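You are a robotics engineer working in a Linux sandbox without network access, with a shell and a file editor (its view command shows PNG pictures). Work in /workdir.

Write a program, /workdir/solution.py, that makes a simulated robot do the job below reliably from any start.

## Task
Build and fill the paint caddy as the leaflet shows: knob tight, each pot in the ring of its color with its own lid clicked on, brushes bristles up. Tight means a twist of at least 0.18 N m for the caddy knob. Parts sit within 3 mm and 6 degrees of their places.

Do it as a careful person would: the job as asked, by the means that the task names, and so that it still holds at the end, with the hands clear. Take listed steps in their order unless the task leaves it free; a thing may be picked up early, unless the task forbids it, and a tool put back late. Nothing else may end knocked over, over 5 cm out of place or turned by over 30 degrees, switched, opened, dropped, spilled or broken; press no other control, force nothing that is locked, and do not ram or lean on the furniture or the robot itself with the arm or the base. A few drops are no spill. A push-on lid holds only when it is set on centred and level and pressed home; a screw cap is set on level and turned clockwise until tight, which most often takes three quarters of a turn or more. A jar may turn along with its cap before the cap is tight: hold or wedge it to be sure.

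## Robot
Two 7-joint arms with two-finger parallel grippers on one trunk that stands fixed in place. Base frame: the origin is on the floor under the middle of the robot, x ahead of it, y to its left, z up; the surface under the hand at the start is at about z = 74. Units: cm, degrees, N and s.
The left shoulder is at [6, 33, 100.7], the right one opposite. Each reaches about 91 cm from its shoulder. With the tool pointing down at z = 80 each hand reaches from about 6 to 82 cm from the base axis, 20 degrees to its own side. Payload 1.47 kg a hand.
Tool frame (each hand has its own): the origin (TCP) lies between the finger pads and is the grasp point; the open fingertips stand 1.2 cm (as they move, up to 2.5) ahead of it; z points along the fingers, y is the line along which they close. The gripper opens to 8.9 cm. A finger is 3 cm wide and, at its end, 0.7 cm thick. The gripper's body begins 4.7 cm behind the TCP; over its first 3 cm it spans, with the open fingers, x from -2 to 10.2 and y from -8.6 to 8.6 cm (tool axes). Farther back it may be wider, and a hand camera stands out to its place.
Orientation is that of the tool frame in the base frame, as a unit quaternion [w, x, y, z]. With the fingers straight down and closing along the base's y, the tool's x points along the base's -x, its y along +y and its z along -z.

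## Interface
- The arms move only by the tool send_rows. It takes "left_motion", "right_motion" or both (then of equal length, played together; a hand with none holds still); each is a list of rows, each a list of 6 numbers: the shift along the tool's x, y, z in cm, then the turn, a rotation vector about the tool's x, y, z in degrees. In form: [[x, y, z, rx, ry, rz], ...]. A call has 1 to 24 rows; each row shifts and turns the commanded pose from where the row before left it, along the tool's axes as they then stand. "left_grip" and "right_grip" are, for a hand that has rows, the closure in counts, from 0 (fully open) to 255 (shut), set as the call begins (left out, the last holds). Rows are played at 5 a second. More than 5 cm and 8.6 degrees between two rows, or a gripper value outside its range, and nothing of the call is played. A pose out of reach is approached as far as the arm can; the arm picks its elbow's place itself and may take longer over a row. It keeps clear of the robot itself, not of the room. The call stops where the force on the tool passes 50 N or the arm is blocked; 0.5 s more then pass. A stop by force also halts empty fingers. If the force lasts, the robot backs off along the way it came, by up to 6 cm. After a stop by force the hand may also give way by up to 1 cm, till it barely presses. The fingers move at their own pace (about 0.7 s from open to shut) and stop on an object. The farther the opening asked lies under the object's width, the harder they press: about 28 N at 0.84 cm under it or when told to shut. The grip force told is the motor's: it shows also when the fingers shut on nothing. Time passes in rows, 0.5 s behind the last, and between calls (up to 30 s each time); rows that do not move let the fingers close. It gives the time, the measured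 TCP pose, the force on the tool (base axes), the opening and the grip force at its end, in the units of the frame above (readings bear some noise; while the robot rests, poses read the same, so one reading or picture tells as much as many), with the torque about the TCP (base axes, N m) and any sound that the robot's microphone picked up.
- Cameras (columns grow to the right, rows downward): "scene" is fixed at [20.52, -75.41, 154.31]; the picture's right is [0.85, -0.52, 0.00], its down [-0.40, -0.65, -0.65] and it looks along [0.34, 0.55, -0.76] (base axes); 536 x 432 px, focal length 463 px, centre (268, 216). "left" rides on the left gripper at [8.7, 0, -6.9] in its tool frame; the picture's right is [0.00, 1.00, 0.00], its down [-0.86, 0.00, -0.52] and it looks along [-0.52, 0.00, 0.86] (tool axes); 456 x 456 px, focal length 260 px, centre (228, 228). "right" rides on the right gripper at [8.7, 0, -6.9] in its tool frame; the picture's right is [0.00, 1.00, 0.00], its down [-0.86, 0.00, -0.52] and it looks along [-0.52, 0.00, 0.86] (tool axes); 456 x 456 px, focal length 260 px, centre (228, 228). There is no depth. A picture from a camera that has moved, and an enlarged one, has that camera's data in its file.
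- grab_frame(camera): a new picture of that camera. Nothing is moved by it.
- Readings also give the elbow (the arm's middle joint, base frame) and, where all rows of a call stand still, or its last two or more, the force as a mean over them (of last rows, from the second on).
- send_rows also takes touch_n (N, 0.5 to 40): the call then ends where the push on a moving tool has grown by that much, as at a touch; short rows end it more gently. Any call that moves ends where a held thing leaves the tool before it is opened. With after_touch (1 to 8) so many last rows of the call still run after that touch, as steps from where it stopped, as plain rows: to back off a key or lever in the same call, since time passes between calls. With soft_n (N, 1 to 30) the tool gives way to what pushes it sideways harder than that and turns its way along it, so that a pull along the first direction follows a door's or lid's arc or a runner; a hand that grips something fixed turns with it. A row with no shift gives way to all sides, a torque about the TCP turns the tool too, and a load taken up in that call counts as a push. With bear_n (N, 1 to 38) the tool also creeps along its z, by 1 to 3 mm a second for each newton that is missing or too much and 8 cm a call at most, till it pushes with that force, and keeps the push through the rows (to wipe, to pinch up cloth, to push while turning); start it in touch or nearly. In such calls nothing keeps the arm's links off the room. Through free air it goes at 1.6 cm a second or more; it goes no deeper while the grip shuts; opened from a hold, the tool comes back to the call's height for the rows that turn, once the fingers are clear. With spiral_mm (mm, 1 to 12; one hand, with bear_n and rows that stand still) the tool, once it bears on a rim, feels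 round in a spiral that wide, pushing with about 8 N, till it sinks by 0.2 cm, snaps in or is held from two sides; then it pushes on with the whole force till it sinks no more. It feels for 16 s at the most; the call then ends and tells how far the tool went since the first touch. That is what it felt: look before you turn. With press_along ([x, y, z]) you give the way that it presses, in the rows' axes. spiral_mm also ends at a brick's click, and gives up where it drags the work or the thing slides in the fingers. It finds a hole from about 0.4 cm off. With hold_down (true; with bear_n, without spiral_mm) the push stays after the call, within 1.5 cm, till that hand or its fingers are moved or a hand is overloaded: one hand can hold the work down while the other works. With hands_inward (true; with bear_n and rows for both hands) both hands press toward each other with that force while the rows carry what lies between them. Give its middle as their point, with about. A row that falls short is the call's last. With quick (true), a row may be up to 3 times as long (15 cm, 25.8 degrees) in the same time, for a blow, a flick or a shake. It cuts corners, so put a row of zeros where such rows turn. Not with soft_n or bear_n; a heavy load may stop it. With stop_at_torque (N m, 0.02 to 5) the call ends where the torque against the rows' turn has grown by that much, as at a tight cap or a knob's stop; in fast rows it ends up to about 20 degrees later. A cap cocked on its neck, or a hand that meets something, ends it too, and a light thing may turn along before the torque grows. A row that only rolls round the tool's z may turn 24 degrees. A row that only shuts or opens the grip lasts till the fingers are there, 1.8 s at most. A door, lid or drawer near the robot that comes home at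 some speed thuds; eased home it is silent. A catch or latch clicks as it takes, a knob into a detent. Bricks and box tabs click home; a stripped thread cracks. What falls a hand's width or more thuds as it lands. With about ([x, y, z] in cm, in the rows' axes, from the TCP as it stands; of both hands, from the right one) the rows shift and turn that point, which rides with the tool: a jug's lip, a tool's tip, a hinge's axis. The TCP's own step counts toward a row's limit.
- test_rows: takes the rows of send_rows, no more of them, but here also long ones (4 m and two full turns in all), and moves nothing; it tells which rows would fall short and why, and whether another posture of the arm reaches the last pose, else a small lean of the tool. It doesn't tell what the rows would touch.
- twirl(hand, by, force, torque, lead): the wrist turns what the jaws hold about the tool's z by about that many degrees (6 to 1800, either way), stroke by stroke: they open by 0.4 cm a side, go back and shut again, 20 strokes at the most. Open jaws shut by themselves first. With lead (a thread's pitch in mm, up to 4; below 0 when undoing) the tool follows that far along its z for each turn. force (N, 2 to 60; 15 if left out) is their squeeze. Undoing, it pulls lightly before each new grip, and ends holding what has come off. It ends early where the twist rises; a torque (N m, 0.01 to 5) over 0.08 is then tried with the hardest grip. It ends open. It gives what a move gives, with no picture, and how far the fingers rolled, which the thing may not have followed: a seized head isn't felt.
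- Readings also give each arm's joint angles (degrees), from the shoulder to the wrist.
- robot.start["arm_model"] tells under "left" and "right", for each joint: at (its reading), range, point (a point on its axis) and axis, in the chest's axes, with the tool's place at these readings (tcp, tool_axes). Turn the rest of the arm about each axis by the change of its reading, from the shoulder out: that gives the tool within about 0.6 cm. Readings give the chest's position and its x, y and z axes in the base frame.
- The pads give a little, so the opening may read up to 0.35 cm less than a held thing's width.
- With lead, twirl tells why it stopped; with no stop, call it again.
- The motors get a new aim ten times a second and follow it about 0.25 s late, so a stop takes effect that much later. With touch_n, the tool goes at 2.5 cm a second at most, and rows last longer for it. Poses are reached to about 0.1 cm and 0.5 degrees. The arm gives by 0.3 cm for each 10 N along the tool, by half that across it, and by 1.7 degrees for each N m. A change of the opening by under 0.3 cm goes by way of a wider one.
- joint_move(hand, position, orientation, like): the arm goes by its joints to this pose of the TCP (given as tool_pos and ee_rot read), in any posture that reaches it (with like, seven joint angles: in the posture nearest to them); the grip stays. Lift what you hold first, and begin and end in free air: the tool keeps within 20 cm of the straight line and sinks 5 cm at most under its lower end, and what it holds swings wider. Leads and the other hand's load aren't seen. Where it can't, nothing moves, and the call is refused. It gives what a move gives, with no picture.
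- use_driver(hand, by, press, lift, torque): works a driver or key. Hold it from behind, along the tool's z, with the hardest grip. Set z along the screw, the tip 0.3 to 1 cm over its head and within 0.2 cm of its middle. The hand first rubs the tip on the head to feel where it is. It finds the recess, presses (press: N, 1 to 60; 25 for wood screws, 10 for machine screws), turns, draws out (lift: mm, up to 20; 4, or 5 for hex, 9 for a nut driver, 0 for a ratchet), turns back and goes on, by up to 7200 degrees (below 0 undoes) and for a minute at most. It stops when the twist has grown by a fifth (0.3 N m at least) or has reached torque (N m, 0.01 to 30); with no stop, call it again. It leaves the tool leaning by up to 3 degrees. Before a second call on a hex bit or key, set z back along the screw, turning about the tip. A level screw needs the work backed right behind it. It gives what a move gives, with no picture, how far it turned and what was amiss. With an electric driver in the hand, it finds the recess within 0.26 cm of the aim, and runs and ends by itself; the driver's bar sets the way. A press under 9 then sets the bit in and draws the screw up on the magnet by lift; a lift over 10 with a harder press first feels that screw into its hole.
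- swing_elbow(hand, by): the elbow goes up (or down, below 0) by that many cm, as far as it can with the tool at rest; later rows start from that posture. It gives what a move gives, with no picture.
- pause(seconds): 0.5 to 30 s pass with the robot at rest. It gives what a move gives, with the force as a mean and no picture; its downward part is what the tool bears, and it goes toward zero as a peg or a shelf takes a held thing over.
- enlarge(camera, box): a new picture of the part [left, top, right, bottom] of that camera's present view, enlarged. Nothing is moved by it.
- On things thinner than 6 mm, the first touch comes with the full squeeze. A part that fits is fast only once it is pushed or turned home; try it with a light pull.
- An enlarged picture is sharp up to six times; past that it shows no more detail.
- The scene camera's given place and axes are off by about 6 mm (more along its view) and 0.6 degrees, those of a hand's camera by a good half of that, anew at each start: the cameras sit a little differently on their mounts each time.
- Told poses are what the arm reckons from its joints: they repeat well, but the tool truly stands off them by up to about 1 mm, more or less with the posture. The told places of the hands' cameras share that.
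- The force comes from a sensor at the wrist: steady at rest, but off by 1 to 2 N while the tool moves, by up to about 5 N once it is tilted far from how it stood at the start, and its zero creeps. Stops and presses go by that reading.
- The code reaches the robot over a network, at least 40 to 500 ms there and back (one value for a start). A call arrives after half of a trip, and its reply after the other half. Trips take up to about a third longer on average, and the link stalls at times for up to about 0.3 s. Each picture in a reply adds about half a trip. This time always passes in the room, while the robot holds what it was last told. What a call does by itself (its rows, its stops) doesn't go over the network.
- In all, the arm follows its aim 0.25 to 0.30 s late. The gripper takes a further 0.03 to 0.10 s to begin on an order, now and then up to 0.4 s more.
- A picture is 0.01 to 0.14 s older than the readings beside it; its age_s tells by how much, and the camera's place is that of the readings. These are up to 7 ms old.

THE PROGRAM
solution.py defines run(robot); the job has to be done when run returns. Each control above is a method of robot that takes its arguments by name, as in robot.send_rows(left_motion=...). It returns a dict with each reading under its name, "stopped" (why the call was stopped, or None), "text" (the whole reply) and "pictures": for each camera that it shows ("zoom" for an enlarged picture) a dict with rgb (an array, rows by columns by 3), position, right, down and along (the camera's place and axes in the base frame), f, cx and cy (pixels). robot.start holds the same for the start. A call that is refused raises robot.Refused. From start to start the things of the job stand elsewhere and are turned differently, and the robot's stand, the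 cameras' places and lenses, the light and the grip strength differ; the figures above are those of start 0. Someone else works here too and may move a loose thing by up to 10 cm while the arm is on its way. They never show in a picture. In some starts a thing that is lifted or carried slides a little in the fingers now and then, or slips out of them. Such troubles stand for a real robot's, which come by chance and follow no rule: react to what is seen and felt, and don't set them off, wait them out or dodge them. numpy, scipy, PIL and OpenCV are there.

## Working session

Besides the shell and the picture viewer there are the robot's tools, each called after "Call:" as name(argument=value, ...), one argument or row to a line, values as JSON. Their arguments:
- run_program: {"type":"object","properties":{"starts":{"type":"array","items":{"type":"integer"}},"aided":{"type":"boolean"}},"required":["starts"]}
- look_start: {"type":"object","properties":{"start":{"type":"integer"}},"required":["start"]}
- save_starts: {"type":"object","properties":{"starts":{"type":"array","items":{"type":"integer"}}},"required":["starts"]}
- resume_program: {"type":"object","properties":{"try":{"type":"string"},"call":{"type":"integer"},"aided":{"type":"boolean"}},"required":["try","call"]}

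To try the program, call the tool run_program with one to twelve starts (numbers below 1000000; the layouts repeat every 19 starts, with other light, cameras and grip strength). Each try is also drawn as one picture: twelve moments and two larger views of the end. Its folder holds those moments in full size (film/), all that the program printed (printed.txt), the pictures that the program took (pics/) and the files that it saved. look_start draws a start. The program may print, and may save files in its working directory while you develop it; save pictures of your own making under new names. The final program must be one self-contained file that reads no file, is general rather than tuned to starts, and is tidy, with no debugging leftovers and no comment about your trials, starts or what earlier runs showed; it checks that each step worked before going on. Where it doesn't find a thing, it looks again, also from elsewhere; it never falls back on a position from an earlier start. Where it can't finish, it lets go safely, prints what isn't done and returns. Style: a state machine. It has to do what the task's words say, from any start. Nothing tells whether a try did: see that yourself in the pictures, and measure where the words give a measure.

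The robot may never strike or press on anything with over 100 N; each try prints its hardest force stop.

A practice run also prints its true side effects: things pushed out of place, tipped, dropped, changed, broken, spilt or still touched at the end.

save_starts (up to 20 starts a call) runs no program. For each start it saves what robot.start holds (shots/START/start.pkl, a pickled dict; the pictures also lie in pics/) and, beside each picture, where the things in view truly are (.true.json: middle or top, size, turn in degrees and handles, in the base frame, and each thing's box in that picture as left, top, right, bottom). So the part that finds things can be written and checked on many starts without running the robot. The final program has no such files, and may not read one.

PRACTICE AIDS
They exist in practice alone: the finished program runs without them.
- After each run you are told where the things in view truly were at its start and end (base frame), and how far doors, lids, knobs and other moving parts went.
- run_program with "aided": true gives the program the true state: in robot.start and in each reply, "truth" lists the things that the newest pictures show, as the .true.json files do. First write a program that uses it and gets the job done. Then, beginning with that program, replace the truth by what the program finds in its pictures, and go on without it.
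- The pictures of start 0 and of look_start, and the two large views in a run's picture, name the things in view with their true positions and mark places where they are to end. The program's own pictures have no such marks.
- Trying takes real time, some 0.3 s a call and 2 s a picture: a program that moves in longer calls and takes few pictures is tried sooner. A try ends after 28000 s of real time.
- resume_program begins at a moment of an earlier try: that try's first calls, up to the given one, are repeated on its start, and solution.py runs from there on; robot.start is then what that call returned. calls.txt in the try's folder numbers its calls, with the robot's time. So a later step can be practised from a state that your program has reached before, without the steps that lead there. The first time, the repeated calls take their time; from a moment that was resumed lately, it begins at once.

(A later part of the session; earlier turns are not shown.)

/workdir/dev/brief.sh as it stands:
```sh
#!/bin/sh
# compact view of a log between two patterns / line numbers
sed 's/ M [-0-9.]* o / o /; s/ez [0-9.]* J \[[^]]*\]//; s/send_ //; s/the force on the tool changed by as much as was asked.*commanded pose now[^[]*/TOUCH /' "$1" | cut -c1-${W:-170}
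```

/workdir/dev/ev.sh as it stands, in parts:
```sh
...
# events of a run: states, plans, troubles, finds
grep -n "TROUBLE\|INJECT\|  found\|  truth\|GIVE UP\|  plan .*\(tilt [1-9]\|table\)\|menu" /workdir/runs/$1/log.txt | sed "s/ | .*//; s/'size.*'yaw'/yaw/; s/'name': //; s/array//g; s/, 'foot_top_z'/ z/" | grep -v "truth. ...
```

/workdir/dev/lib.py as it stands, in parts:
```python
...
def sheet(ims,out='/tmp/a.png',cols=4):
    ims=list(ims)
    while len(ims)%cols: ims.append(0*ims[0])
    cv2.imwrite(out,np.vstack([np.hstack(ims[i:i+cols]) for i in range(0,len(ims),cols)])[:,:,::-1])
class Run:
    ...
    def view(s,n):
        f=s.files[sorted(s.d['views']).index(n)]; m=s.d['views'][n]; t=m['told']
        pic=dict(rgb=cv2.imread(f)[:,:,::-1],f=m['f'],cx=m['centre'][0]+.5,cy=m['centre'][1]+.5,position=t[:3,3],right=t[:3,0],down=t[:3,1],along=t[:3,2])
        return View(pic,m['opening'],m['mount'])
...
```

```bash
cd /workdir; for r in 3 4 5; do echo == $r; grep -n "TROUBLE\|INJECT\|  found\|  truth\|GIVE UP\|  plan \|fallen \[\|OFFER\|TAKE_OVER" runs/019_start$r/log.txt | sed "s/ | .*//; s/'size.*'yaw'/yaw/; s/'name': //; s/array//g; s/, 'foot_top_z'/ z/" | grep -v "truth.*\(holder\|brush\)'.*tilt': 0" | cut -c1-175; done
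```

```text
== 3
43:  98.0   plan grey spacer right cost 3.1 lean 0 at [ 42.78 -12.38  74.  ] tilt 0 yaw 30 -> (35, 0) base cpu 0.8
76: 144.2   plan black brush holder left cost 4.5 lean 45 at [76.43 11.1  74.  ] tilt 0 yaw 23 -> (-85, 0) base cpu 0.1
93: 175.4   found black brush holder ('middle', ([77.44,  4.01, 74.9 ]), 'axis', ([0., 0., 1.]), 'fallen', False, 'carrier', False) cpu 0.6
96: 175.4   plan black brush holder left cost 4.6 lean 45 at [77.44  4.01 74.  ] tilt 0 yaw -57 -> (-85, 0) base cpu 0.1
112: 198.6   INJECT tilt [  -0. -115.   -0.] at [ 51.98  12.69 100.  ]
117: 207.2 TROUBLE injected drop
131: 228.1       fallen [110, 113, 117] None cpu 20.8
142: 280.4       fallen [123, 126, 130] None cpu 22.6
156: 337.8       fallen [137, 141, 146] (([52.35, 16.94, 74.87]), 0, np.float32(0.43)) cpu 13.0
161: 372.4       fallen [137, 141, 146, 149, 151, 153] (([52.37, 16.9 , 74.91]), 0, np.float32(0.46)) cpu 33.8
162: 372.4   found black brush holder ('middle', ([52.37, 16.9 , 74.9 ]), 'axis', ([0., 0., 1.]), 'fallen', np.False_, 'carrier', False) cpu 96.1
165: 372.4   plan black brush holder right cost 3.6 lean 0 at [52.37 16.9  74.  ] tilt 0 yaw 38 -> (95, 0) base cpu 0.1
184: 436.4   INJECT tilt [  -0. -115.   -0.] at [ 47.47  -7.9  106.18]
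189: 444.9 TROUBLE injected drop
203: 466.1       fallen [177, 180, 184] None cpu 15.0
214: 513.4       fallen [190, 193, 197] None cpu 17.6
223: 557.0       fallen [201, 204, 208] None cpu 13.6
237: 605.0       fallen [215, 219, 224] None cpu 25.1
246: 656.3       fallen [228, 231, 235] (([ 45.03, -13.66,  74.83]), 0, np.float32(0.45)) cpu 11.1
252: 689.8       fallen [228, 231, 235, 239, 241, 243] (([ 45.03, -13.64,  74.84]), 0, np.float32(0.48)) cpu 15.0
253: 689.8   found black brush holder ('middle', ([ 45.03, -13.64,  74.9 ]), 'axis', ([0., 0., 1.]), 'fallen', np.False_, 'carrier', False) cpu 107.2
256: 689.8   plan black brush holder right cost 2.0 lean 0 at [ 45.03 -13.64  74.  ] tilt 0 yaw 67 -> (95, 0) base cpu 0.0
292: 744.2   plan brown carrying grip left cost 3.2 lean 20 at [80.9  19.07 74.  ] tilt 0 yaw -8 -> (-40, 0) base cpu 0.3
339: 798.0   plan gold knob right cost 1.7 lean 0 at [59.4   9.03 74.  ] tilt 0 yaw 38 -> (35, 0) base cpu 0.0
358: 832.2   INJECT tilt [115.   0.   0.] at [ 60.35  -0.84 106.66]
363: 841.0 TROUBLE injected drop
376: 862.9       fallen [329, 332, 335] (([57.61,  1.58, 75.25]), 180, np.float32(0.57)) cpu 4.7
383: 890.6       fallen [329, 332, 335, 339, 342, 344] (([57.64,  1.58, 75.41]), 180, np.float32(0.53)) cpu 4.2
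384: 890.6   found gold knob ('middle', ([57.64,  1.58, 75.2 ]), 'axis', ([ 0., -0., -1.]), 'fallen', True, 'carrier', False) cpu 10.1
386: 890.6   plan gold knob left cost 1.0 lean -180 at [57.64  1.58 76.4 ] tilt 180 yaw 153 -> False table cpu 0.3
403: 918.9 OFFER gold knob
409: 930.8 TAKE_OVER gold knob
440:1002.2 TROUBLE the gold knob is not seen in its place
442:1002.2   truth {'caddy knob', 'centre': [61.4, -12.8, 88.6], yaw: -179.0, 'tilt': 0 z: [87.3, 89.9]}
454:1025.6       fallen [391, 394, 397] (([ 61.42, -12.8 ,  88.56]), 0, np.float32(0.45)) cpu 3.5
461:1051.9       fallen [391, 394, 397, 401, 404, 406] (([ 61.43, -12.79,  88.57]), 0, np.float32(0.43)) cpu 1.2
462:1051.9   found gold knob ('middle', ([ 61.43, -12.79,  88.57]), 'axis', ([-0.,  0.,  1.]), 'fallen', np.True_, 'carrier', False) cpu 5.6
463:1051.9   truth {'caddy knob', 'centre': [61.4, -12.8, 88.6], yaw: -179.0, 'tilt': 0 z: [87.3, 89.9]}
465:1051.9   plan gold knob right cost 1.3 lean 0 at [ 61.43 -12.79  87.37] tilt 0 yaw 82 -> (87, 0) base cpu 0.0
== 4
47: 119.6   plan green pot left cost 4.4 lean -30 at [33.38 32.74 74.  ] tilt 0 yaw 0 -> (75, 0) base cpu 0.6
65: 164.2   INJECT tilt [120.   0.   0.] at [34.99 31.32 98.5 ]
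70: 174.3 TROUBLE injected drop
72: 174.3   truth {'green paint pot', 'centre': [45.1, 52.1, 75.8], yaw: -170.0, 'tilt': 90 z: [73.6, 78.0]}
86: 204.0       fallen [82, 85, 89] None cpu 1.8
94: 234.1       fallen [92, 95, 99] (([45.06, 52.04, 75.77]), 90, np.float32(0.47)) cpu 4.0
100: 262.4       fallen [92, 95, 99, 103, 105, 107] (([45.08, 52.11, 75.76]), 89, np.float32(0.53)) cpu 4.6
101: 262.4   found green pot ('middle', ([45.08, 52.11, 75.82]), 'axis', ([-0.17,  0.99,  0.01]), 'fallen', True, 'carrier', False) cpu 14.3
102: 262.4   truth {'green paint pot', 'centre': [45.1, 52.1, 75.8], yaw: -170.0, 'tilt': 90 z: [73.6, 78.0]}
104: 262.4   plan green pot left cost 6.9 lean 50 at [45.4  50.24 75.8 ] tilt 89 yaw 100 -> (-105, 0) table cpu 1.9
142: 347.7       fallen [131, 134, 138] (([ 33.97, -11.93,  75.89]), 0, np.float32(0.51)) cpu 4.3
148: 376.1       fallen [131, 134, 138, 142, 144, 146] (([ 33.96, -11.94,  75.92]), 0, np.float32(0.53)) cpu 4.9
149: 376.1   found green pot ('middle', ([ 33.96, -11.94,  75.9 ]), 'axis', ([0., 0., 1.]), 'fallen', np.False_, 'carrier', False) cpu 11.0
150: 376.1   truth {'green paint pot', 'centre': [34.0, -12.0, 75.9], yaw: -90.0, 'tilt': 0 z: [74.0, 77.8]}
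152: 376.1   plan green pot left cost 2.9 lean 10 at [ 33.96 -11.94  74.  ] tilt 0 yaw -75 -> (-30, 0) base cpu 0.9
178: 446.4       fallen [163, 166, 170] (([26.09, -6.85, 75.92]), 0, np.float32(0.57)) cpu 4.2
183: 473.5       fallen [163, 166, 170, 173, 175, 177] (([26.08, -6.86, 75.94]), 0, np.float32(0.56)) cpu 5.4
184: 473.5   found green pot ('middle', ([26.08, -6.86, 75.9 ]), 'axis', ([0., 0., 1.]), 'fallen', np.False_, 'carrier', False) cpu 11.5
185: 473.5   truth {'green paint pot', 'centre': [26.1, -6.9, 75.9], yaw: -89.0, 'tilt': 0 z: [74.0, 77.8]}
187: 473.5   plan green pot left cost 2.6 lean 10 at [26.08 -6.86 74.  ] tilt 0 yaw -128 -> (-30, 0) base cpu 0.8
222: 527.1   plan yellow pot left cost 2.4 lean 10 at [63.22 33.83 74.  ] tilt 0 yaw 38 -> (-37, 0) base cpu 0.8
237: 551.0   INJECT moving at [63.76  0.22 88.5 ]
240: 554.6 TROUBLE injected drop
242: 554.6   truth {'yellow paint pot', 'centre': [70.4, 0.4, 75.8], yaw: -21.0, 'tilt': 90 z: [73.4, 78.2]}
254: 581.3       fallen [221, 224, 227] (([70.43,  0.26, 75.81]), 90, np.float32(0.52)) cpu 5.9
259: 610.8       fallen [221, 224, 227, 230, 232, 234] (([70.41,  0.25, 75.77]), 89, np.float32(0.54)) cpu 5.2
260: 610.8   found yellow pot ('middle', ([70.41,  0.25, 75.83]), 'axis', ([-0.36, -0.93,  0.01]), 'fallen', True, 'carrier', False) cpu 13.3
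261: 610.8   truth {'yellow paint pot', 'centre': [70.4, 0.4, 75.8], yaw: -21.0, 'tilt': 90 z: [73.4, 78.2]}
263: 610.8   plan yellow pot right cost 25.1 lean -55 at [71.09  2.02 75.8 ] tilt 89 yaw -18 -> (106, 90) table cpu 10.7
300: 695.4       fallen [256, 260, 264] (([ 34.15, -17.77,  75.81]), 89, np.float32(0.53)) cpu 4.2
305: 722.0       fallen [256, 260, 264, 267, 269, 271] (([ 34.15, -17.77,  75.82]), 90, np.float32(0.55)) cpu 4.9
306: 722.0   found yellow pot ('middle', ([ 34.15, -17.77,  75.81]), 'axis', ([ 0.7 , -0.71,  0.  ]), 'fallen', True, 'carrier', False) cpu 10.9
307: 722.0   truth {'yellow paint pot', 'centre': [34.2, -17.8, 75.8], yaw: 45.0, 'tilt': 90 z: [73.3, 78.3]}
309: 722.0   plan yellow pot right cost 7.5 lean -40 at [ 32.82 -16.41  75.8 ] tilt 90 yaw 134 -> (105, 0) table cpu 2.3
347: 795.8       fallen [295, 298, 302] (([ 34.03, -11.92,  75.91]), 0, np.float32(0.53)) cpu 4.3
354: 825.8       fallen [295, 298, 302, 307, 309, 311] (([ 34.03, -11.93,  75.92]), 0, np.float32(0.55)) cpu 5.4
355: 825.8   found yellow pot ('middle', ([ 34.03, -11.93,  75.9 ]), 'axis', ([0., 0., 1.]), 'fallen', np.False_, 'carrier', False) cpu 11.7
356: 825.8   truth {'yellow paint pot', 'centre': [34.0, -12.0, 75.9], yaw: 52.0, 'tilt': 0 z: [74.0, 77.8]}
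358: 825.8   plan yellow pot right cost 3.2 lean -10 at [ 34.03 -11.93  74.  ] tilt 0 yaw 38 -> (98, 0) base cpu 1.3
400: 877.2   plan blue pot left cost 2.4 lean -10 at [42.03 24.39 74.  ] tilt 0 yaw -15 -> (30, 0) base cpu 0.8
417: 908.2   INJECT moving at [57.19 12.45 85.99]
420: 911.6 TROUBLE injected drop
422: 911.6   truth {'blue paint pot', 'centre': [57.1, 12.3, 77.7], yaw: -63.0, 'tilt': 0 z: [75.8, 79.6]}
423: 911.6   truth {'blue pot lid', 'centre': [59.5, -41.1, 74.6], yaw: 31.0, 'tilt': 0 z: [74.0, 75.1]}
435: 939.8       fallen [362, 365, 368] (([57.1 , 12.14, 77.66]), 0, np.float32(0.49)) cpu 4.1
440: 967.1       fallen [362, 365, 368, 371, 373, 375] (([57.1 , 12.14, 77.67]), 0, np.float32(0.51)) cpu 5.3
441: 967.1   found blue pot ('middle', ([57.1 , 12.14, 77.67]), 'axis', ([-0.01, -0.  ,  1.  ]), 'fallen', np.True_, 'carrier', False) cpu 11.6
442: 967.1   truth {'blue paint pot', 'centre': [57.1, 12.3, 77.7], yaw: -63.0, 'tilt': 0 z: [75.8, 79.6]}
444: 967.1   plan blue pot left cost 3.8 lean 10 at [57.11 12.15 75.77] tilt 0 yaw -75 -> (-68, 0) base cpu 2.6
476:1010.5   plan orange pot left cost 2.3 lean 0 at [51.26 41.21 74.  ] tilt 0 yaw 7 -> (-52, 0) base cpu 0.9
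491:1035.5   INJECT moving at [51.53 -1.62 88.44]
494:1038.8 TROUBLE injected drop
496:1038.8   truth {'orange paint pot', 'centre': [54.0, -0.7, 78.9], yaw: 154.0, 'tilt': 6 z: [76.7, 81.0]}
497:1038.8   truth {'orange pot lid', 'centre': [74.7, -30.9, 74.6], yaw: 48.0, 'tilt': 0 z: [74.0, 75.1]}
510:1066.7       fallen [416, 420, 423] (([54.06, -0.89, 78.79]), 7, np.float32(0.52)) cpu 9.6
517:1102.0       fallen [416, 420, 423, 427, 430, 432] (([54.08, -0.89, 78.8 ]), 6, np.float32(0.52)) cpu 6.6
518:1102.0   found orange pot ('middle', ([54.08, -0.89, 78.8 ]), 'axis', ([0.03, 0.11, 0.99]), 'fallen', np.True_, 'carrier', False) cpu 18.4
519:1102.0   truth {'orange paint pot', 'centre': [54.0, -0.7, 78.9], yaw: 154.0, 'tilt': 6 z: [76.7, 81.0]}
520:1102.0   truth {'orange pot lid', 'centre': [74.7, -30.9, 74.6], yaw: 48.0, 'tilt': 0 z: [74.0, 75.1]}
522:1102.0   plan orange pot right cost 2.4 lean 10 at [54.02 -1.09 76.91] tilt 6 yaw 74 -> (83, 0) base cpu 1.3
557:1153.0   plan red pot left cost 2.0 lean 0 at [54.16 19.64 74.  ] tilt 0 yaw -15 -> (-38, 0) base cpu 0.8
592:1199.0   plan purple pot left cost 2.1 lean 0 at [61.35 26.79 74.  ] tilt 0 yaw -38 -> (-37, 0) base cpu 1.0
623:1234.1   plan yellow lid right cost 2.3 lean -10 at [ 45.42 -29.32  74.  ] tilt 0 yaw -15 -> (90, 0) base cpu 0.5
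== 5
40: 112.3 TROUBLE the right camera does not see the base where it was
64: 145.1   plan grey spacer left cost 3.8 lean 10 at [76.97 34.57 74.  ] tilt 0 yaw 0 -> (-55, 0) base cpu 0.6
101: 208.1   plan black brush holder left cost 2.1 lean 0 at [57.86 43.09 74.  ] tilt 0 yaw 10 -> (5, 0) base cpu 0.1
135: 251.6   plan teal brush right cost 1.4 lean 10 at [ 64.58 -18.72  74.6 ] tilt 0 yaw 70 -> (50, 0) base cpu 0.5
152: 282.3   INJECT moving at [ 64.52  -6.42 105.87]
155: 285.5 TROUBLE injected drop
158: 285.5   truth {'chubby brush', 'centre': [53.7, -8.2, 76.0], yaw: 99.0, 'tilt': 102 z: [73.4, 78.6]}
173: 309.8       fallen [140, 143, 147] (([53.75, -8.12, 76.07]), 103, np.float32(0.3)) cpu 6.6
178: 339.6       fallen [140, 143, 147, 150, 152, 154] (([53.78, -8.1 , 76.05]), 103, np.float32(0.33)) cpu 8.5
179: 339.6   found teal brush ('middle', ([53.78, -8.1 , 76.31]), 'axis', ([-0.97, -0.09, -0.22]), 'fallen', True, 'carrier', False) cpu 16.7
181: 339.6   truth {'chubby brush', 'centre': [53.7, -8.2, 76.0], yaw: 99.0, 'tilt': 102 z: [73.4, 78.6]}
186: 339.6   plan teal brush left cost 2.9 lean -50 at [62.09 -7.3  78.18] tilt 103 yaw -174 -> (80, 0) base cpu 0.4
206: 384.5   INJECT moving at [57.67 -0.4  99.29]
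209: 387.7 TROUBLE injected drop
212: 387.7   truth {'chubby brush', 'centre': [51.1, -1.1, 76.1], yaw: 93.0, 'tilt': 103 z: [73.3, 78.8]}
229: 417.8       fallen [179, 183, 186] (([50.99, -0.96, 76.16]), 103, np.float32(0.34)) cpu 6.9
236: 450.6       fallen [179, 183, 186, 190, 193, 195] (([50.98, -1.01, 76.08]), 103, np.float32(0.34)) cpu 8.1
237: 450.6   found teal brush ('middle', ([50.98, -1.01, 76.32]), 'axis', ([-0.9 , -0.38, -0.22]), 'fallen', True, 'carrier', False) cpu 16.7
239: 450.6   truth {'chubby brush', 'centre': [51.1, -1.1, 76.1], yaw: 93.0, 'tilt': 103 z: [73.3, 78.8]}
244: 450.6   plan teal brush left cost 2.8 lean 60 at [58.66  2.24 78.19] tilt 103 yaw 23 -> (-93, 0) base cpu 0.5
258: 482.5 TROUBLE the left hand did not get where it was sent (stopped in row 5 (left hand): the held thing left the tool; the commanded pose is now the measured one)
261: 482.5   truth {'chubby brush', 'centre': [51.0, -1.3, 76.1], yaw: 93.0, 'tilt': 103 z: [73.4, 78.8]}
278: 508.2       fallen [212, 216, 219] (([50.85, -1.19, 76.04]), 103, np.float32(0.35)) cpu 7.2
285: 541.1       fallen [212, 216, 219, 223, 226, 228] (([50.94, -1.16, 76.08]), 103, np.float32(0.37)) cpu 8.2
286: 541.1   found teal brush ('middle', ([50.94, -1.16, 76.33]), 'axis', ([-0.9 , -0.37, -0.22]), 'fallen', True, 'carrier', False) cpu 17.1
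288: 541.1   truth {'chubby brush', 'centre': [51.0, -1.3, 76.1], yaw: 93.0, 'tilt': 103 z: [73.4, 78.8]}
293: 541.1   plan teal brush left cost 3.4 lean -55 at [58.65  2.03 78.21] tilt 103 yaw -157 -> (87, 0) base cpu 0.6
327: 592.0   plan teal brush right cost 1.7 lean 0 at [ 64.81 -24.21  74.6 ] tilt 0 yaw 55 -> (-48, 0) base cpu 0.6
343: 620.8   INJECT moving at [ 65.38 -20.38  98.32]
346: 624.0 TROUBLE injected drop
350: 624.0   truth {'chubby brush', 'centre': [63.8, -12.8, 74.6], yaw: -115.0, 'tilt': 90 z: [73.8, 75.4]}
362: 646.1       fallen [270, 273, 276] (([ 63.9 , -12.66,  74.64]), 90, np.float32(0.23)) cpu 7.2
367: 676.8       fallen [270, 273, 276, 279, 281, 283] (([ 63.92, -12.67,  74.64]), 90, np.float32(0.27)) cpu 7.7
368: 676.8   found teal brush ('middle', ([ 63.92, -12.67,  74.65]), 'axis', ([-0.9 ,  0.43, -0.  ]), 'fallen', True, 'carrier', False) cpu 16.5
371: 676.8   truth {'chubby brush', 'centre': [63.8, -12.8, 74.6], yaw: -115.0, 'tilt': 90 z: [73.8, 75.4]}
375: 676.8   plan teal brush right cost 7.6 lean 60 at [ 71.64 -16.33  74.68] tilt 90 yaw -25 -> (102, 0) base cpu 0.6
391: 712.7   INJECT moving at [64.13 -7.64 93.83]
394: 716.0 TROUBLE injected drop
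398: 716.0   truth {'chubby brush', 'centre': [56.5, -12.0, 74.6], yaw: 69.0, 'tilt': 90 z: [73.7, 75.6]}
412: 738.8       fallen [303, 306, 309] (([ 56.58, -11.93,  74.63]), 90, np.float32(0.26)) cpu 7.1
417: 769.2       fallen [303, 306, 309, 312, 314, 316] (([ 56.61, -11.9 ,  74.67]), 90, np.float32(0.31)) cpu 8.7
418: 769.2   found teal brush ('middle', ([ 56.61, -11.9 ,  74.65]), 'axis', ([-0.94,  0.35, -0.  ]), 'fallen', True, 'carrier', False) cpu 17.5
421: 769.2   truth {'chubby brush', 'centre': [56.5, -12.0, 74.6], yaw: 69.0, 'tilt': 90 z: [73.7, 75.6]}
425: 769.2   plan teal brush right cost 3.0 lean -50 at [ 64.61 -14.92  74.68] tilt 90 yaw 159 -> (-85, 0) base cpu 0.6
459: 820.0   plan teal brush right cost 1.3 lean 0 at [ 65.04 -29.71  74.6 ] tilt 0 yaw 55 -> (-32, 0) base cpu 0.4
474: 845.3   INJECT moving at [ 64.96 -24.31 105.74]
477: 848.5 TROUBLE injected drop
482: 848.5   truth {'chubby brush', 'centre': [73.7, -19.8, 74.6], yaw: 166.0, 'tilt': 90 z: [73.8, 75.5]}
494: 871.7       fallen [358, 361, 364] (([ 73.93, -19.66,  74.65]), 90, np.float32(0.29)) cpu 7.5
499: 902.6       fallen [358, 361, 364, 367, 369, 371] (([ 73.9 , -19.68,  74.69]), 90, np.float32(0.31)) cpu 8.1
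500: 902.6   found teal brush ('middle', ([ 73.9 , -19.68,  74.67]), 'axis', ([0.23, 0.97, 0.  ]), 'fallen', True, 'carrier', False) cpu 17.0
504: 902.6   truth {'chubby brush', 'centre': [73.7, -19.8, 74.6], yaw: 166.0, 'tilt': 90 z: [73.8, 75.5]}
507: 902.6   plan teal brush right cost 10.6 lean 89 at [ 71.89 -27.99  74.64] tilt 90 yaw 76 -> (45, 90) table cpu 2.4
543: 988.2       fallen [393, 396, 400] (([43.1 , 26.74, 74.65]), 91, np.float32(0.38)) cpu 6.1
548:1017.3       fallen [393, 396, 400, 403, 405, 407] (([43.06, 26.75, 74.66]), 90, np.float32(0.36)) cpu 7.8
549:1017.3   found teal brush ('middle', ([43.06, 26.75, 74.65]), 'axis', ([ 0.71,  0.7 , -0.  ]), 'fallen', True, 'carrier', False) cpu 15.7
553:1017.3   truth {'chubby brush', 'centre': [43.2, 26.7, 74.6], yaw: 135.0, 'tilt': 90 z: [73.7, 75.6]}
556:1017.3   plan teal brush left cost 1.5 lean 50 at [36.98 20.74 74.66] tilt 90 yaw -135 -> (-62, 0) base cpu 0.1
571:1047.4   INJECT moving at [49.04 20.12 94.2 ]
574:1051.5 TROUBLE injected drop
579:1051.5   truth {'chubby brush', 'centre': [54.5, 20.9, 74.6], yaw: -131.0, 'tilt': 90 z: [73.8, 75.5]}
593:1077.4       fallen [426, 429, 433] (([54.48, 20.93, 74.63]), 90, np.float32(0.35)) cpu 6.1
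603:1112.4       fallen [426, 429, 433, 438, 442, 445] (([54.47, 20.93, 74.65]), 90, np.float32(0.37)) cpu 6.9
604:1112.4   found teal brush ('middle', ([54.47, 20.93, 74.67]), 'axis', ([ 0.75, -0.66,  0.  ]), 'fallen', True, 'carrier', False) cpu 14.8
608:1112.4   truth {'chubby brush', 'centre': [54.5, 20.9, 74.6], yaw: -131.0, 'tilt': 90 z: [73.8, 75.5]}
611:1112.4   plan teal brush left cost 6.0 lean 55 at [48.06 26.59 74.64] tilt 90 yaw -41 -> (45, 90) table cpu 2.7
646:1182.5       fallen [465, 469, 473] (([42.68, 27.57, 74.64]), 91, np.float32(0.37)) cpu 6.0
653:1214.2       fallen [465, 469, 473, 478, 480, 482] (([42.66, 27.58, 74.66]), 90, np.float32(0.36)) cpu 7.6
654:1214.2   found teal brush ('middle', ([42.66, 27.58, 74.66]), 'axis', ([ 0.69,  0.72, -0.01]), 'fallen', True, 'carrier', False) cpu 15.3
658:1214.2   truth {'chubby brush', 'centre': [42.7, 27.5, 74.6], yaw: -44.0, 'tilt': 90 z: [73.8, 75.4]}
661:1214.2   plan teal brush left cost 1.5 lean 50 at [36.74 21.41 74.71] tilt 90 yaw -134 -> (-62, 0) base cpu 0.1
```

```bash
cd /workdir; sed -n '112,135p;184,204p' runs/019_start3/log.txt > /tmp/x.txt; W=170 dev/brief.sh /tmp/x.txt | grep -v "swing"; sed -n '465,500p' runs/019_start3/log.txt > /tmp/x.txt; W=230 dev/brief.sh /tmp/x.txt | head -22; python3 - <<'E'
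exec(open('/workdir/dev/lib.py').read())
r=Run('019_start3')
sheet([cv2.resize(r.view(n).rgb,(400,400)) for n in (110,113,117,177,180,184)],cols=3)
E
```

```text
 198.6   INJECT tilt [  -0. -115.   -0.] at [ 51.98  12.69 100.  ]
 199.8    #102 l 1 {'left_grip': 103} p [52.07, 12.78, 99.99] F [0.1, 0.0, 0.0] o 5.28   ['heard: thud']
 201.2    #103 l 4  p [52.07, 12.78, 99.99] F [0.0, 0.0, 0.0] o 5.28   
 206.0    #104 l 21  p [69.35, -3.73, 95.28] F [0.6, 0.0, -0.3] o 5.28   
 207.2    #105 l 1 {'left_grip': 255} p [69.35, -3.74, 95.27] F [0.6, 0.0, -0.2] o 0.0   
 207.2 TROUBLE injected drop | : [0.0, -0.4, -0.5] | right_mean force: [0.05, -0.08, -0.51] | right_moment: [0.06, 0.0, 0.02] | right_opening: 3.29 | right_gripper_force:
 207.2   scene pic 106
 207.2   truth {'name': 'brush holder', 'centre': [52.4, 17.0, 74.9], 'size': [6.8, 6.8, 1.8], 'yaw': -142.0, 'tilt': 0, 'foot_top_z': [74.0, 75.8]}
 207.2 RECOVER black brush holder
 208.5    #107 l 3  p [69.35, -3.74, 95.27] F [0.6, 0.1, -0.3] o 0.0   
 209.7    #108 l 3  p [69.38, -3.74, 97.75] F [0.7, 0.1, -0.1] o 0.0   
 209.7 CHOOSE black brush holder
 209.7 SEARCH black brush holder
 213.9    #109 l 18 {'left_grip': 0} p [64.86, -1.67, 97.4] F [0.4, 0.0, -0.2] o 8.88   
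 219.7    #111 l 24 {'left_grip': 0} p [67.76, -3.3, 96.57] F [0.5, 0.0, -0.3] o 8.88   
 220.4    #112 l 1 {'left_grip': 0} p [67.76, -3.3, 96.56] F [0.4, 0.0, -0.2] o 8.88   
 226.1    #114 l 24 {'left_grip': 0} p [65.24, -1.79, 96.16] F [0.7, 0.0, -0.3] o 8.88   
 226.9    #115 l 1 {'left_grip': 0} p [65.24, -1.79, 96.15] F [0.5, 0.1, -0.3] o 8.88   
 228.1       fallen [110, 113, 117] None cpu 20.8
 255.4    #118 l 24  p [43.94, 46.11, 96.01] F [0.5, -0.1, -0.3] o 8.88   
 257.4    #119 l 7  p [43.95, 46.18, 107.79] F [0.6, 0.0, -0.5] o 8.88   
 263.7    #121 r 24 {'right_grip': 0} p [59.09, -25.6, 97.28] F [0.3, -0.1, 0.3] o 8.88   
 436.4   INJECT tilt [  -0. -115.   -0.] at [ 47.47  -7.9  106.18]
 437.6    #169 r 1 {'right_grip': 103} p [47.57, -7.95, 106.2] F [0.4, -0.5, 0.0] o 5.33   ['heard: thud']
 438.9    #170 r 4  p [47.57, -7.95, 106.2] F [0.5, -0.5, -0.1] o 5.33   
 443.7    #171 r 21  p [57.13, 2.12, 94.9] F [0.6, -0.6, -0.2] o 5.35   
 444.9    #172 r 1 {'right_grip': 255} p [57.12, 2.11, 94.89] F [0.4, -0.4, -0.1] o 0.0   
 444.9 TROUBLE injected drop | [0.4, -0.4, -0.1] | right_mean force: [0.43, -0.19, 0.03] | right_moment: [0.05, 0.07, 0.01] | right_opening: 0.0 | right_gripper_force: 20
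 444.9   scene pic 173
 444.9   truth {'name': 'brush holder', 'centre': [44.9, -13.7, 74.9], 'size': [6.8, 6.8, 1.8], 'yaw': -113.0, 'tilt': 0, 'foot_top_z': [74.0, 75.8]}
 444.9 RECOVER black brush holder
 446.3    #174 r 3  p [57.12, 2.11, 94.89] F [0.5, -0.2, -0.4] o 0.0   
 447.4    #175 r 3  p [57.16, 2.11, 97.51] F [0.6, -0.4, -0.3] o 0.0   
 447.4 CHOOSE black brush holder
 447.4 SEARCH black brush holder
 451.9    #176 r 19 {'right_grip': 0} p [57.12, 2.09, 97.4] F [0.2, 0.1, -0.1] o 8.88   
 457.6    #178 r 24 {'right_grip': 0} p [55.26, 0.9, 96.62] F [0.6, 0.1, -0.6] o 8.88   
 458.4    #179 r 1 {'right_grip': 0} p [55.26, 0.9, 96.63] F [0.4, 0.1, -0.5] o 8.88   
 464.1    #181 r 24 {'right_grip': 0} p [57.11, 2.06, 96.22] F [0.8, -0.3, -0.5] o 8.88   
 464.9    #182 r 1 {'right_grip': 0} p [57.11, 2.07, 96.23] F [0.6, -0.3, -0.4] o 8.88   
 466.1       fallen [177, 180, 184] None cpu 15.0
 487.7    #185 r 24  p [43.79, -46.02, 98.62] F [0.0, -0.5, -0.1] o 8.88   
1051.9   plan gold knob right cost 1.3 lean 0 at [ 61.43 -12.79  87.37] tilt 0 yaw 82 -> (87, 0) base cpu 0.0
1051.9 APPROACH gold knob
1058.9    #407 r 24 {'right_grip': 140} p [61.5, -14.55, 95.22] F [0.3, -0.7, 0.6] o 4.04   
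1061.5    #408 r 10 {'right_grip': 140} p [61.46, -12.79, 93.78] F [0.6, -0.7, 0.4] o 4.04   
1061.5       fit KNOB pic#409 s0.76 v1.00 at [ 61.44 -12.82  87.38] shift [ 0.   -0.03  0.01] turn [-0.07  0.2  -0.01] tilt 0.2
1061.5 GRASP gold knob
1063.0    #410 r 3  p [61.49, -12.87, 93.37] F [0.4, -0.7, 0.5] o 4.04   
1063.0       fit KNOB pic#411 s0.72 v1.00 at [ 61.42 -12.79  87.4 ] shift [-0.01  0.03  0.01] turn [ 0.15  0.15 -6.02] tilt 0.1
1064.4    #412 r 3  p [61.47, -12.78, 93.35] F [0.2, -0.9, 0.7] o 4.04   
1066.4    #413 r 3 {'touch_n': 5} p [61.41, -12.9, 90.89] F [0.6, -0.7, 0.2] o 4.04   
1067.3    #414 r 1 {'right_grip': 255} p [61.45, -12.9, 90.91] F [2.5, -0.3, 0.3] o 2.95   
1067.3 UNSCREW gold knob
1088.7    #415 twirl r 0 {'by': -1800, 'lead': -1.0} p [61.47, -12.9, 91.49] F [0.6, -0.8, -0.5] o 2.95  it has come off its thread and is still held ['fingers rolled: -300.0', 'strokes: 3']
1088.7 LIFT gold knob
1089.8    #416 r 3  p [61.42, -12.8, 93.99] F [0.5, -0.7, -0.8] o 2.95   
1089.8       hold: pic#417 s 0.74/0.74/0.74/0.74 origin in tool [-0.02  0.01  3.49] change [-0.02  0.01  0.03] turn [-0.14  0.    0.  ] True
1091.1    #418 swing r 0 {'by': 25} p [61.42, -12.82, 93.97] F [0.3, -0.7, -0.6] o 2.95   
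1091.1 Traceback (most recent call last):
  File "solution.py", line 2251, in run
    if 'MAIN' in globals(): MAIN(j)
                            ~~~~^^^
  File "solution.py", line 2310, in MAIN
```

View /tmp/a.png

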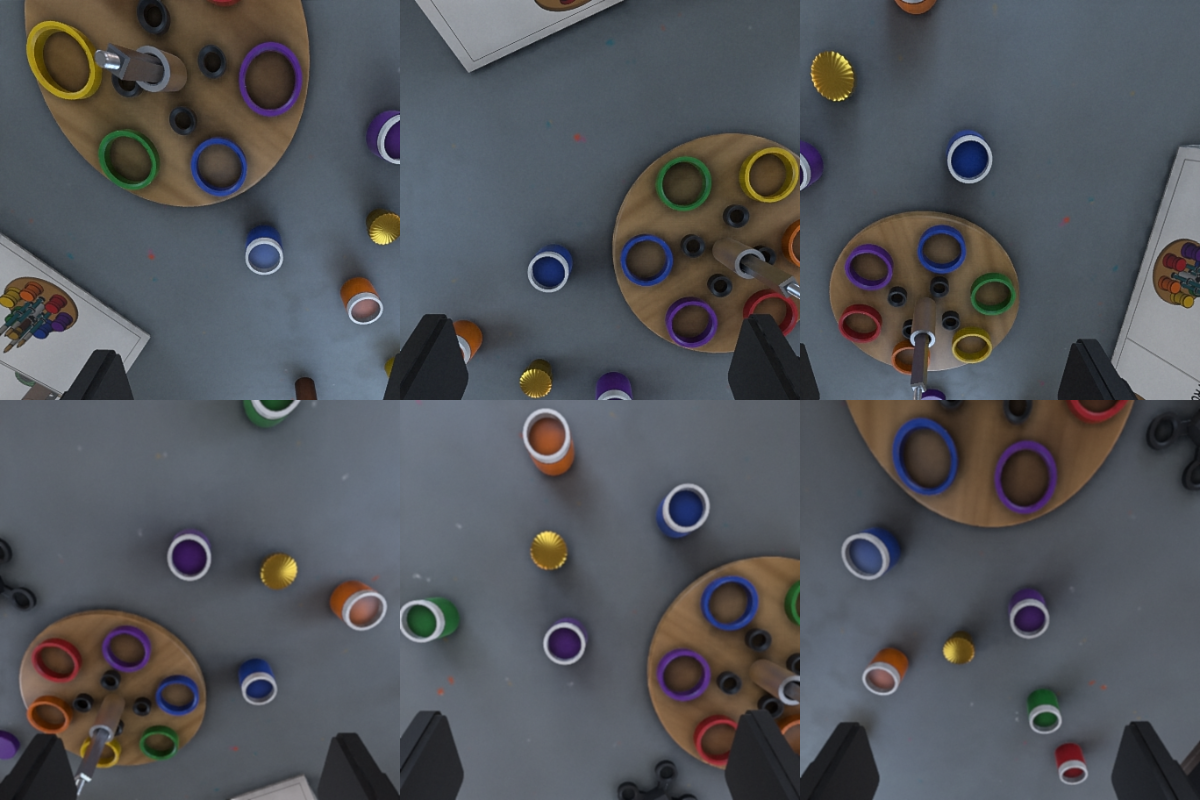

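```bash
cd /workdir; grep -h "twirl" runs/019_start3/log.txt runs/017*/log.txt runs/015*/log.txt | sed 's/F \[.*ez//' | cut -c1-170 | head -16; sed -n '403,432p' runs/019_start3/log.txt | sed 's/M [-0-9.]* o/o/' | cut -c1-190
```

```text
1001.0    #382 twirl r 0 {'by': 400, 'lead': 1.0} p [61.42, -12.81, 91.53]  124.9 J [20, 26, 0, 91, 0, 63, 25]  ['fingers rolled: 400.0', 'strokes: 4']
1088.7    #415 twirl r 0 {'by': -1800, 'lead': -1.0} p [61.47, -12.9, 91.49]  123.91 J [-9, 30, 37, 91, -20, 65, -174] it has come off its thread and is still held ['fing
 307.6    #140 twirl l 0 {'by': 1800, 'lead': 1.0, 'torque': 0.25} p [57.27, 4.09, 90.86]  123.4 J [-5, 32, 43, 92, -23, 65, -175]  ['fingers rolled: 1070.0', 'strokes: 7
 369.4    #141 twirl l 0 {'by': 900, 'lead': 1.0, 'torque': 0.25} p [57.26, 4.04, 90.63]  123.52 J [-3, 32, 41, 92, -23, 65, -166]  ['fingers rolled: 890.0', 'strokes: 6'
 415.1    #142 twirl l 0 {'by': 900, 'lead': 1.0, 'torque': 0.25} p [57.26, 4.05, 90.59]  124.71 J [23, 26, 8, 92, -4, 62, 23] the twist at the wrist rose to the torque a
 359.8    #136 twirl l 0 {'by': 1800, 'lead': 1.0, 'torque': 0.25} p [59.03, 2.6, 90.48]  121.8 J [0, 37, 40, 85, -24, 67, -160]  ['fingers rolled: 1080.0', 'strokes: 7']
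 420.6    #137 twirl l 0 {'by': 900, 'lead': 1.0, 'torque': 0.25} p [59.03, 2.59, 90.3]  121.61 J [1, 37, 39, 84, -25, 68, -160]  ['fingers rolled: 900.0', 'strokes: 6']
 453.8    #138 twirl l 0 {'by': 900, 'lead': 1.0, 'torque': 0.25} p [59.03, 2.59, 90.27]  123.0 J [20, 32, 13, 85, -7, 65, -15] the twist at the wrist rose to the torque 
 321.1    #155 twirl l 0 {'by': 1800, 'lead': 1.0, 'torque': 0.25} p [53.47, -10.01, 90.54]  119.08 J [16, 44, 40, 74, -27, 72, -161]  ['fingers rolled: 1080.0', 'strokes
 381.0    #156 twirl l 0 {'by': 900, 'lead': 1.0, 'torque': 0.25} p [53.42, -10.02, 90.3]  119.11 J [16, 44, 40, 74, -29, 72, -160]  ['fingers rolled: 900.0', 'strokes: 6
 412.9    #157 twirl l 0 {'by': 900, 'lead': 1.0, 'torque': 0.25} p [53.43, -10.02, 90.24]  120.7 J [34, 38, 12, 75, -9, 68, -8] the twist at the wrist rose to the torque
 345.3    #149 twirl l 0 {'by': 1800, 'lead': 1.0, 'torque': 0.25} p [61.64, 0.94, 90.74]  119.81 J [6, 41, 35, 75, -24, 70, -157]  ['fingers rolled: 1060.0', 'strokes: 7
 405.1    #150 twirl l 0 {'by': 900, 'lead': 1.0, 'torque': 0.25} p [61.65, 0.97, 90.71]  119.69 J [5, 42, 37, 75, -24, 70, -157]  ['fingers rolled: 900.0', 'strokes: 6']
 438.7    #151 twirl l 0 {'by': 900, 'lead': 1.0, 'torque': 0.25} p [61.6, 1.0, 90.79]  121.08 J [28, 37, 2, 76, -1, 67, 32] the twist at the wrist rose to the torque ask
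 300.8    #138 twirl l 0 {'by': 1080, 'torque': 0.25, 'lead': 1.0} p [60.51, -6.3, 90.5]  115.9 J [18, 51, 35, 59, -27, 78, -162]  ['fingers rolled: 1070.0', 'strokes: 7'
 360.4    #139 twirl l 0 {'by': 1080, 'torque': 0.25, 'lead': 1.0} p [60.43, -6.26, 90.43]  116.1 J [18, 50, 34, 60, -27, 78, -162]  ['fingers rolled: 900.0', 'strokes: 6
 918.9 OFFER gold knob
 924.6    #358 send_ l 24  p [48.91, 26.98, 103.94] F [0.5, 0.2, -1.1] o 2.35 ez 130.51 J [6, -9, 2, 114, 0, 74, 8]  
 925.4    #359 send_ l 1  p [48.9, 26.97, 103.91] F [0.4, 0.2, -1.1] o 2.35 ez 130.51 J [6, -9, 2, 114, 0, 74, 8]  
 925.4       hold: pic#360 s 0.80/0.80/0.80/0.81/0.81 origin in tool [0.18 0.02 1.45] change [-0.  0.  0.] turn [-0. -0. -0.] True
 929.2    #361 send_ l 14  p [48.92, 12.06, 104.0] F [0.7, 0.3, -1.2] o 2.35 ez 129.1 J [5, 7, -11, 130, 87, 95, -47]  
 930.8    #362 send_ l 5  p [48.85, 4.98, 103.84] F [0.8, 0.4, -1.2] o 2.35 ez 129.08 J [10, 7, -5, 130, 94, 87, -47]  
 930.8 TAKE_OVER gold knob
 936.2    #363 send_ r 24 {'right_grip': 77} p [48.07, -26.76, 104.12] F [0.2, -0.7, -0.6] o 6.19 ez 130.5 J [9, -11, 0, 116, 0, 74, -62]  
 938.4    #364 send_ r 8 {'right_grip': 77} p [49.02, -22.15, 104.11] F [0.4, -0.6, -0.1] o 6.19 ez 130.38 J [12, -7, 2, 112, 1, 74, -76]  
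 941.8    #365 send_ r 14  p [49.02, -7.16, 103.94] F [-0.5, 0.3, -0.6] o 6.19 ez 129.09 J [12, 7, -10, 130, 92, 90, -137]  
 945.4    #366 send_ r 5 {'touch_n': 5} p [49.0, -0.08, 103.99] F [-0.6, 0.1, -0.7] o 6.19 ez 128.9 J [17, 8, -5, 128, 99, 82, -137]  
 947.1    #367 send_ r 1 {'right_grip': 255} p [49.01, -0.09, 103.99] F [-0.5, 0.3, -0.6] o 2.95 ez 128.9 J [17, 8, -5, 128, 99, 82, -137]  
 948.3    #368 send_ l 1 {'left_grip': 129} p [48.87, 5.01, 103.79] F [0.5, 0.4, -0.1] o 4.39 ez 129.08 J [10, 7, -5, 130, 94, 87, -47]  
 952.5    #369 send_ l 18  p [48.9, 26.92, 103.95] F [0.2, 0.5, -0.2] o 4.39 ez 130.49 J [5, -9, 3, 115, 0, 74, 8]  
 956.1    #370 send_ l 15  p [44.16, 46.24, 107.82] F [0.5, 0.4, -0.4] o 4.39 ez 130.32 J [-7, -15, -11, 114, -3, 81, 1]  
 960.3    #371 send_ r 18  p [48.98, -22.08, 104.05] F [0.2, -0.6, 0.0] o 2.95 ez 130.4 J [12, -7, 3, 113, 0, 74, -76]  
 960.3 LIFT gold knob
 961.5    #372 send_ r 3  p [48.98, -22.09, 106.54] F [0.0, -0.3, -0.8] o 2.95 ez 130.4 J [12, -7, 3, 109, 0, 78, -76]  
 961.5       hold: pic#373 s 0.62/0.62/0.62/0.60 origin in tool [-0.05  0.02  3.64] change [-0.05  0.02  0.17] turn [-0.07 -0.    0.  ] True
 961.5 CARRY gold knob
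 966.7    #374 send_ r 21  p [61.48, -12.97, 94.13] F [0.3, -0.3, -1.0] o 2.95 ez 125.3 J [18, 24, 2, 89, -1, 66, -14]  
 966.7 ALIGN gold knob
 966.7       hold: pic#375 s 0.64/0.65/0.64/0.66/0.66 origin in tool [-0.05  0.02  3.64] change [0. 0. 0.] turn [-0.  0. -0.] True
 966.7       fit BASE pic#376 s0.91 v0.86 at [ 61.48 -12.77  74.09] shift [0.12 0.16 0.09] turn [ 0.01 -0.01  0.1 ] tilt 0.0
 968.5    #377 send_ r 3  p [61.63, -12.73, 92.57] F [-0.1, -0.5, -0.7] o 2.95 ez 125.0 J [18, 25, 2, 90, -1, 64, -14]  
 968.5       hold: pic#378 s 0.60/0.62/0.60/0.64/0.64 origin in tool [-0.05  0.02  3.64] change [0. 0. 0.] turn [0. 0. 0.] True
 968.5       fit BASE pic#379 s0.91 v0.82 at [ 61.47 -12.77  74.06] shift [-0.01 -0.    0.06] turn [ 0.01 -0.01 -0.01] tilt 0.0
 968.5 INSERT gold knob
 970.2    #380 send_ r 3  p [61.51, -12.76, 92.66] F [0.1, -0.2, -0.9] o 2.95 ez 124.91 J [18, 26, 2, 90, -1, 65, -14]  
 972.8    #381 send_ r 18 {'touch_n': 6} p [61.59, -12.76, 91.55] F [-0.5, -0.3, -0.8] o 2.95 ez 124.81 J [19, 26, 2, 91, -1, 63, -14] stopped in row 10 (right hand): the force on the tool c
```

```bash
cd /workdir; sed -n '244,259p' runs/019_start5/log.txt > /tmp/x.txt; W=200 dev/brief.sh /tmp/x.txt; python3 dev/stat.py 019_start4 019_start5 | grep -v "TROUBLE\|truth\|SEARCH\|plan\|heard" | head -30 | cut -c1-150
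```

```text
 450.6   plan teal brush left cost 2.8 lean 60 at [58.66  2.24 78.19] tilt 103 yaw 23 -> (-93, 0) base cpu 0.5
 450.6 APPROACH teal brush
 465.5    #196 l 24 {'left_grip': 190} p [49.97, 1.53, 89.29] F [0.0, 0.8, -1.0] o 2.28   
 470.7    #197 l 22 {'left_grip': 190} p [47.01, -2.81, 85.75] F [-1.0, 0.5, 0.3] o 2.28   
 471.9    #198 swing l 0 {'by': 25} p [47.02, -2.8, 85.75] F [-1.2, 0.6, 0.4] o 2.28   
 471.9       fit BRUSH pic#199 s0.88 v0.83 at [58.45  2.08 78.07] shift [-0.21 -0.15 -0.11] turn [-0.23  0.54 -0.15] tilt 102.0
 471.9 GRASP teal brush
 474.1    #200 l 4  p [46.8, -2.85, 82.6] F [-0.8, 0.6, 0.5] o 2.28   
 474.1       fit BRUSH pic#201 s0.78 v1.00 at [58.48  2.11 77.99] shift [ 0.03  0.03 -0.03] turn [-0.03  0.06 -0.12] tilt 102.0
 476.1    #202 l 3  p [46.82, -2.85, 82.55] F [-1.0, 0.5, 0.7] o 2.28   
 479.1    #203 l 4 {'touch_n': 5} p [46.84, -2.84, 77.69] F [-1.0, 0.3, 0.6] o 2.28   
 480.3    #204 l 1 {'left_grip': 255} p [46.82, -2.82, 77.68] F [-1.1, 0.4, 0.4] o 1.28   
 480.3 LIFT teal brush
 482.5    #205 l 5  p [46.88, -2.83, 85.27] F [-1.0, 0.5, 0.5] o 0.0  stopped in row 5 (left hand): the held thing left the tool; the commanded pose is now the measured one 
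 482.5 TROUBLE the left hand did not get where it was sent (stopped in row 5 (left hand): the held thing left the tool; the commanded pose is now the measured one) | g: 8.88 | right_gripper_force: 0.1
 482.5   scene pic 206
== 019_start4
  90.8 CALIBRATE  J 34, -22, -46, 124, -16, 72, 13
 405.6 GRASP green pot fit POT 156 0.09 1.00 [0.51 0.24 0.01] [0. 0. 0.]
 741.3 APPROACH yellow pot J 101, -68, -94, 135, -23, 72, -99
 746.8 GRASP yellow pot J 129, -23, -126, 136, 21, 65, -142
 754.2 LIFT yellow pot J 130, -26, -127, 136, 18, 62, -141
 756.5 CARRY yellow pot J 163, -17, -160, 135, 32, 68, -153
864.9 JAM yellow pot
1252.7 Traceback (most recent call last):
    if _D['t'] > globals().get('CAP', 3200): raise RuntimeError('time cap')
RuntimeError: time cap
snaps 0 swings 38 joint moves 3
== 019_start5
112.3 FIND_BASE 
 124.9 FIND_BASE  fit BASE 57 0.93 1.00 [-0.01  0.2   0.76] [-0.15 -0.14  0.98]
 377.9 SLIDE LIFT teal brush [-0.43 -0.01  0.31] [ 0.03 -0.54  0.04]
 567.7 SLIDE LIFT teal brush [-0.32 -0.01  0.21] [-0.06 -0.34 -0.07]
 786.3 APPROACH teal brush fit BRUSH 319 0.57 1.00 [-0.05  0.05 -0.03] [0.01 0.05 0.06]
 788.8 GRASP teal brush fit BRUSH 321 0.59 1.00 [-0.03 -0.02  0.06] [-0.19 -0.5  -0.13]
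 796.0 SLIDE LIFT teal brush [-0.27 -0.03  0.34] [ 0.   -0.22  0.  ]
 803.8 ALIGN teal brush fit BASE 330 0.85 0.24 [0.19 0.06 0.02] [ 0.01 -0.01  0.67]
 841.2 SLIDE LIFT teal brush [-0.28  0.03  0.  ] [-0.1  -0.74 -0.  ]
 932.6 SLIDE LIFT teal brush [-0.06  0.04  0.16] [-0.   -0.13 -0.  ]
1250.3 Traceback (most recent call last):
    if _D['t'] > globals().get('CAP', 3200): raise RuntimeError('time cap')
RuntimeError: time cap
snaps 0 swings 38 joint moves 2
```

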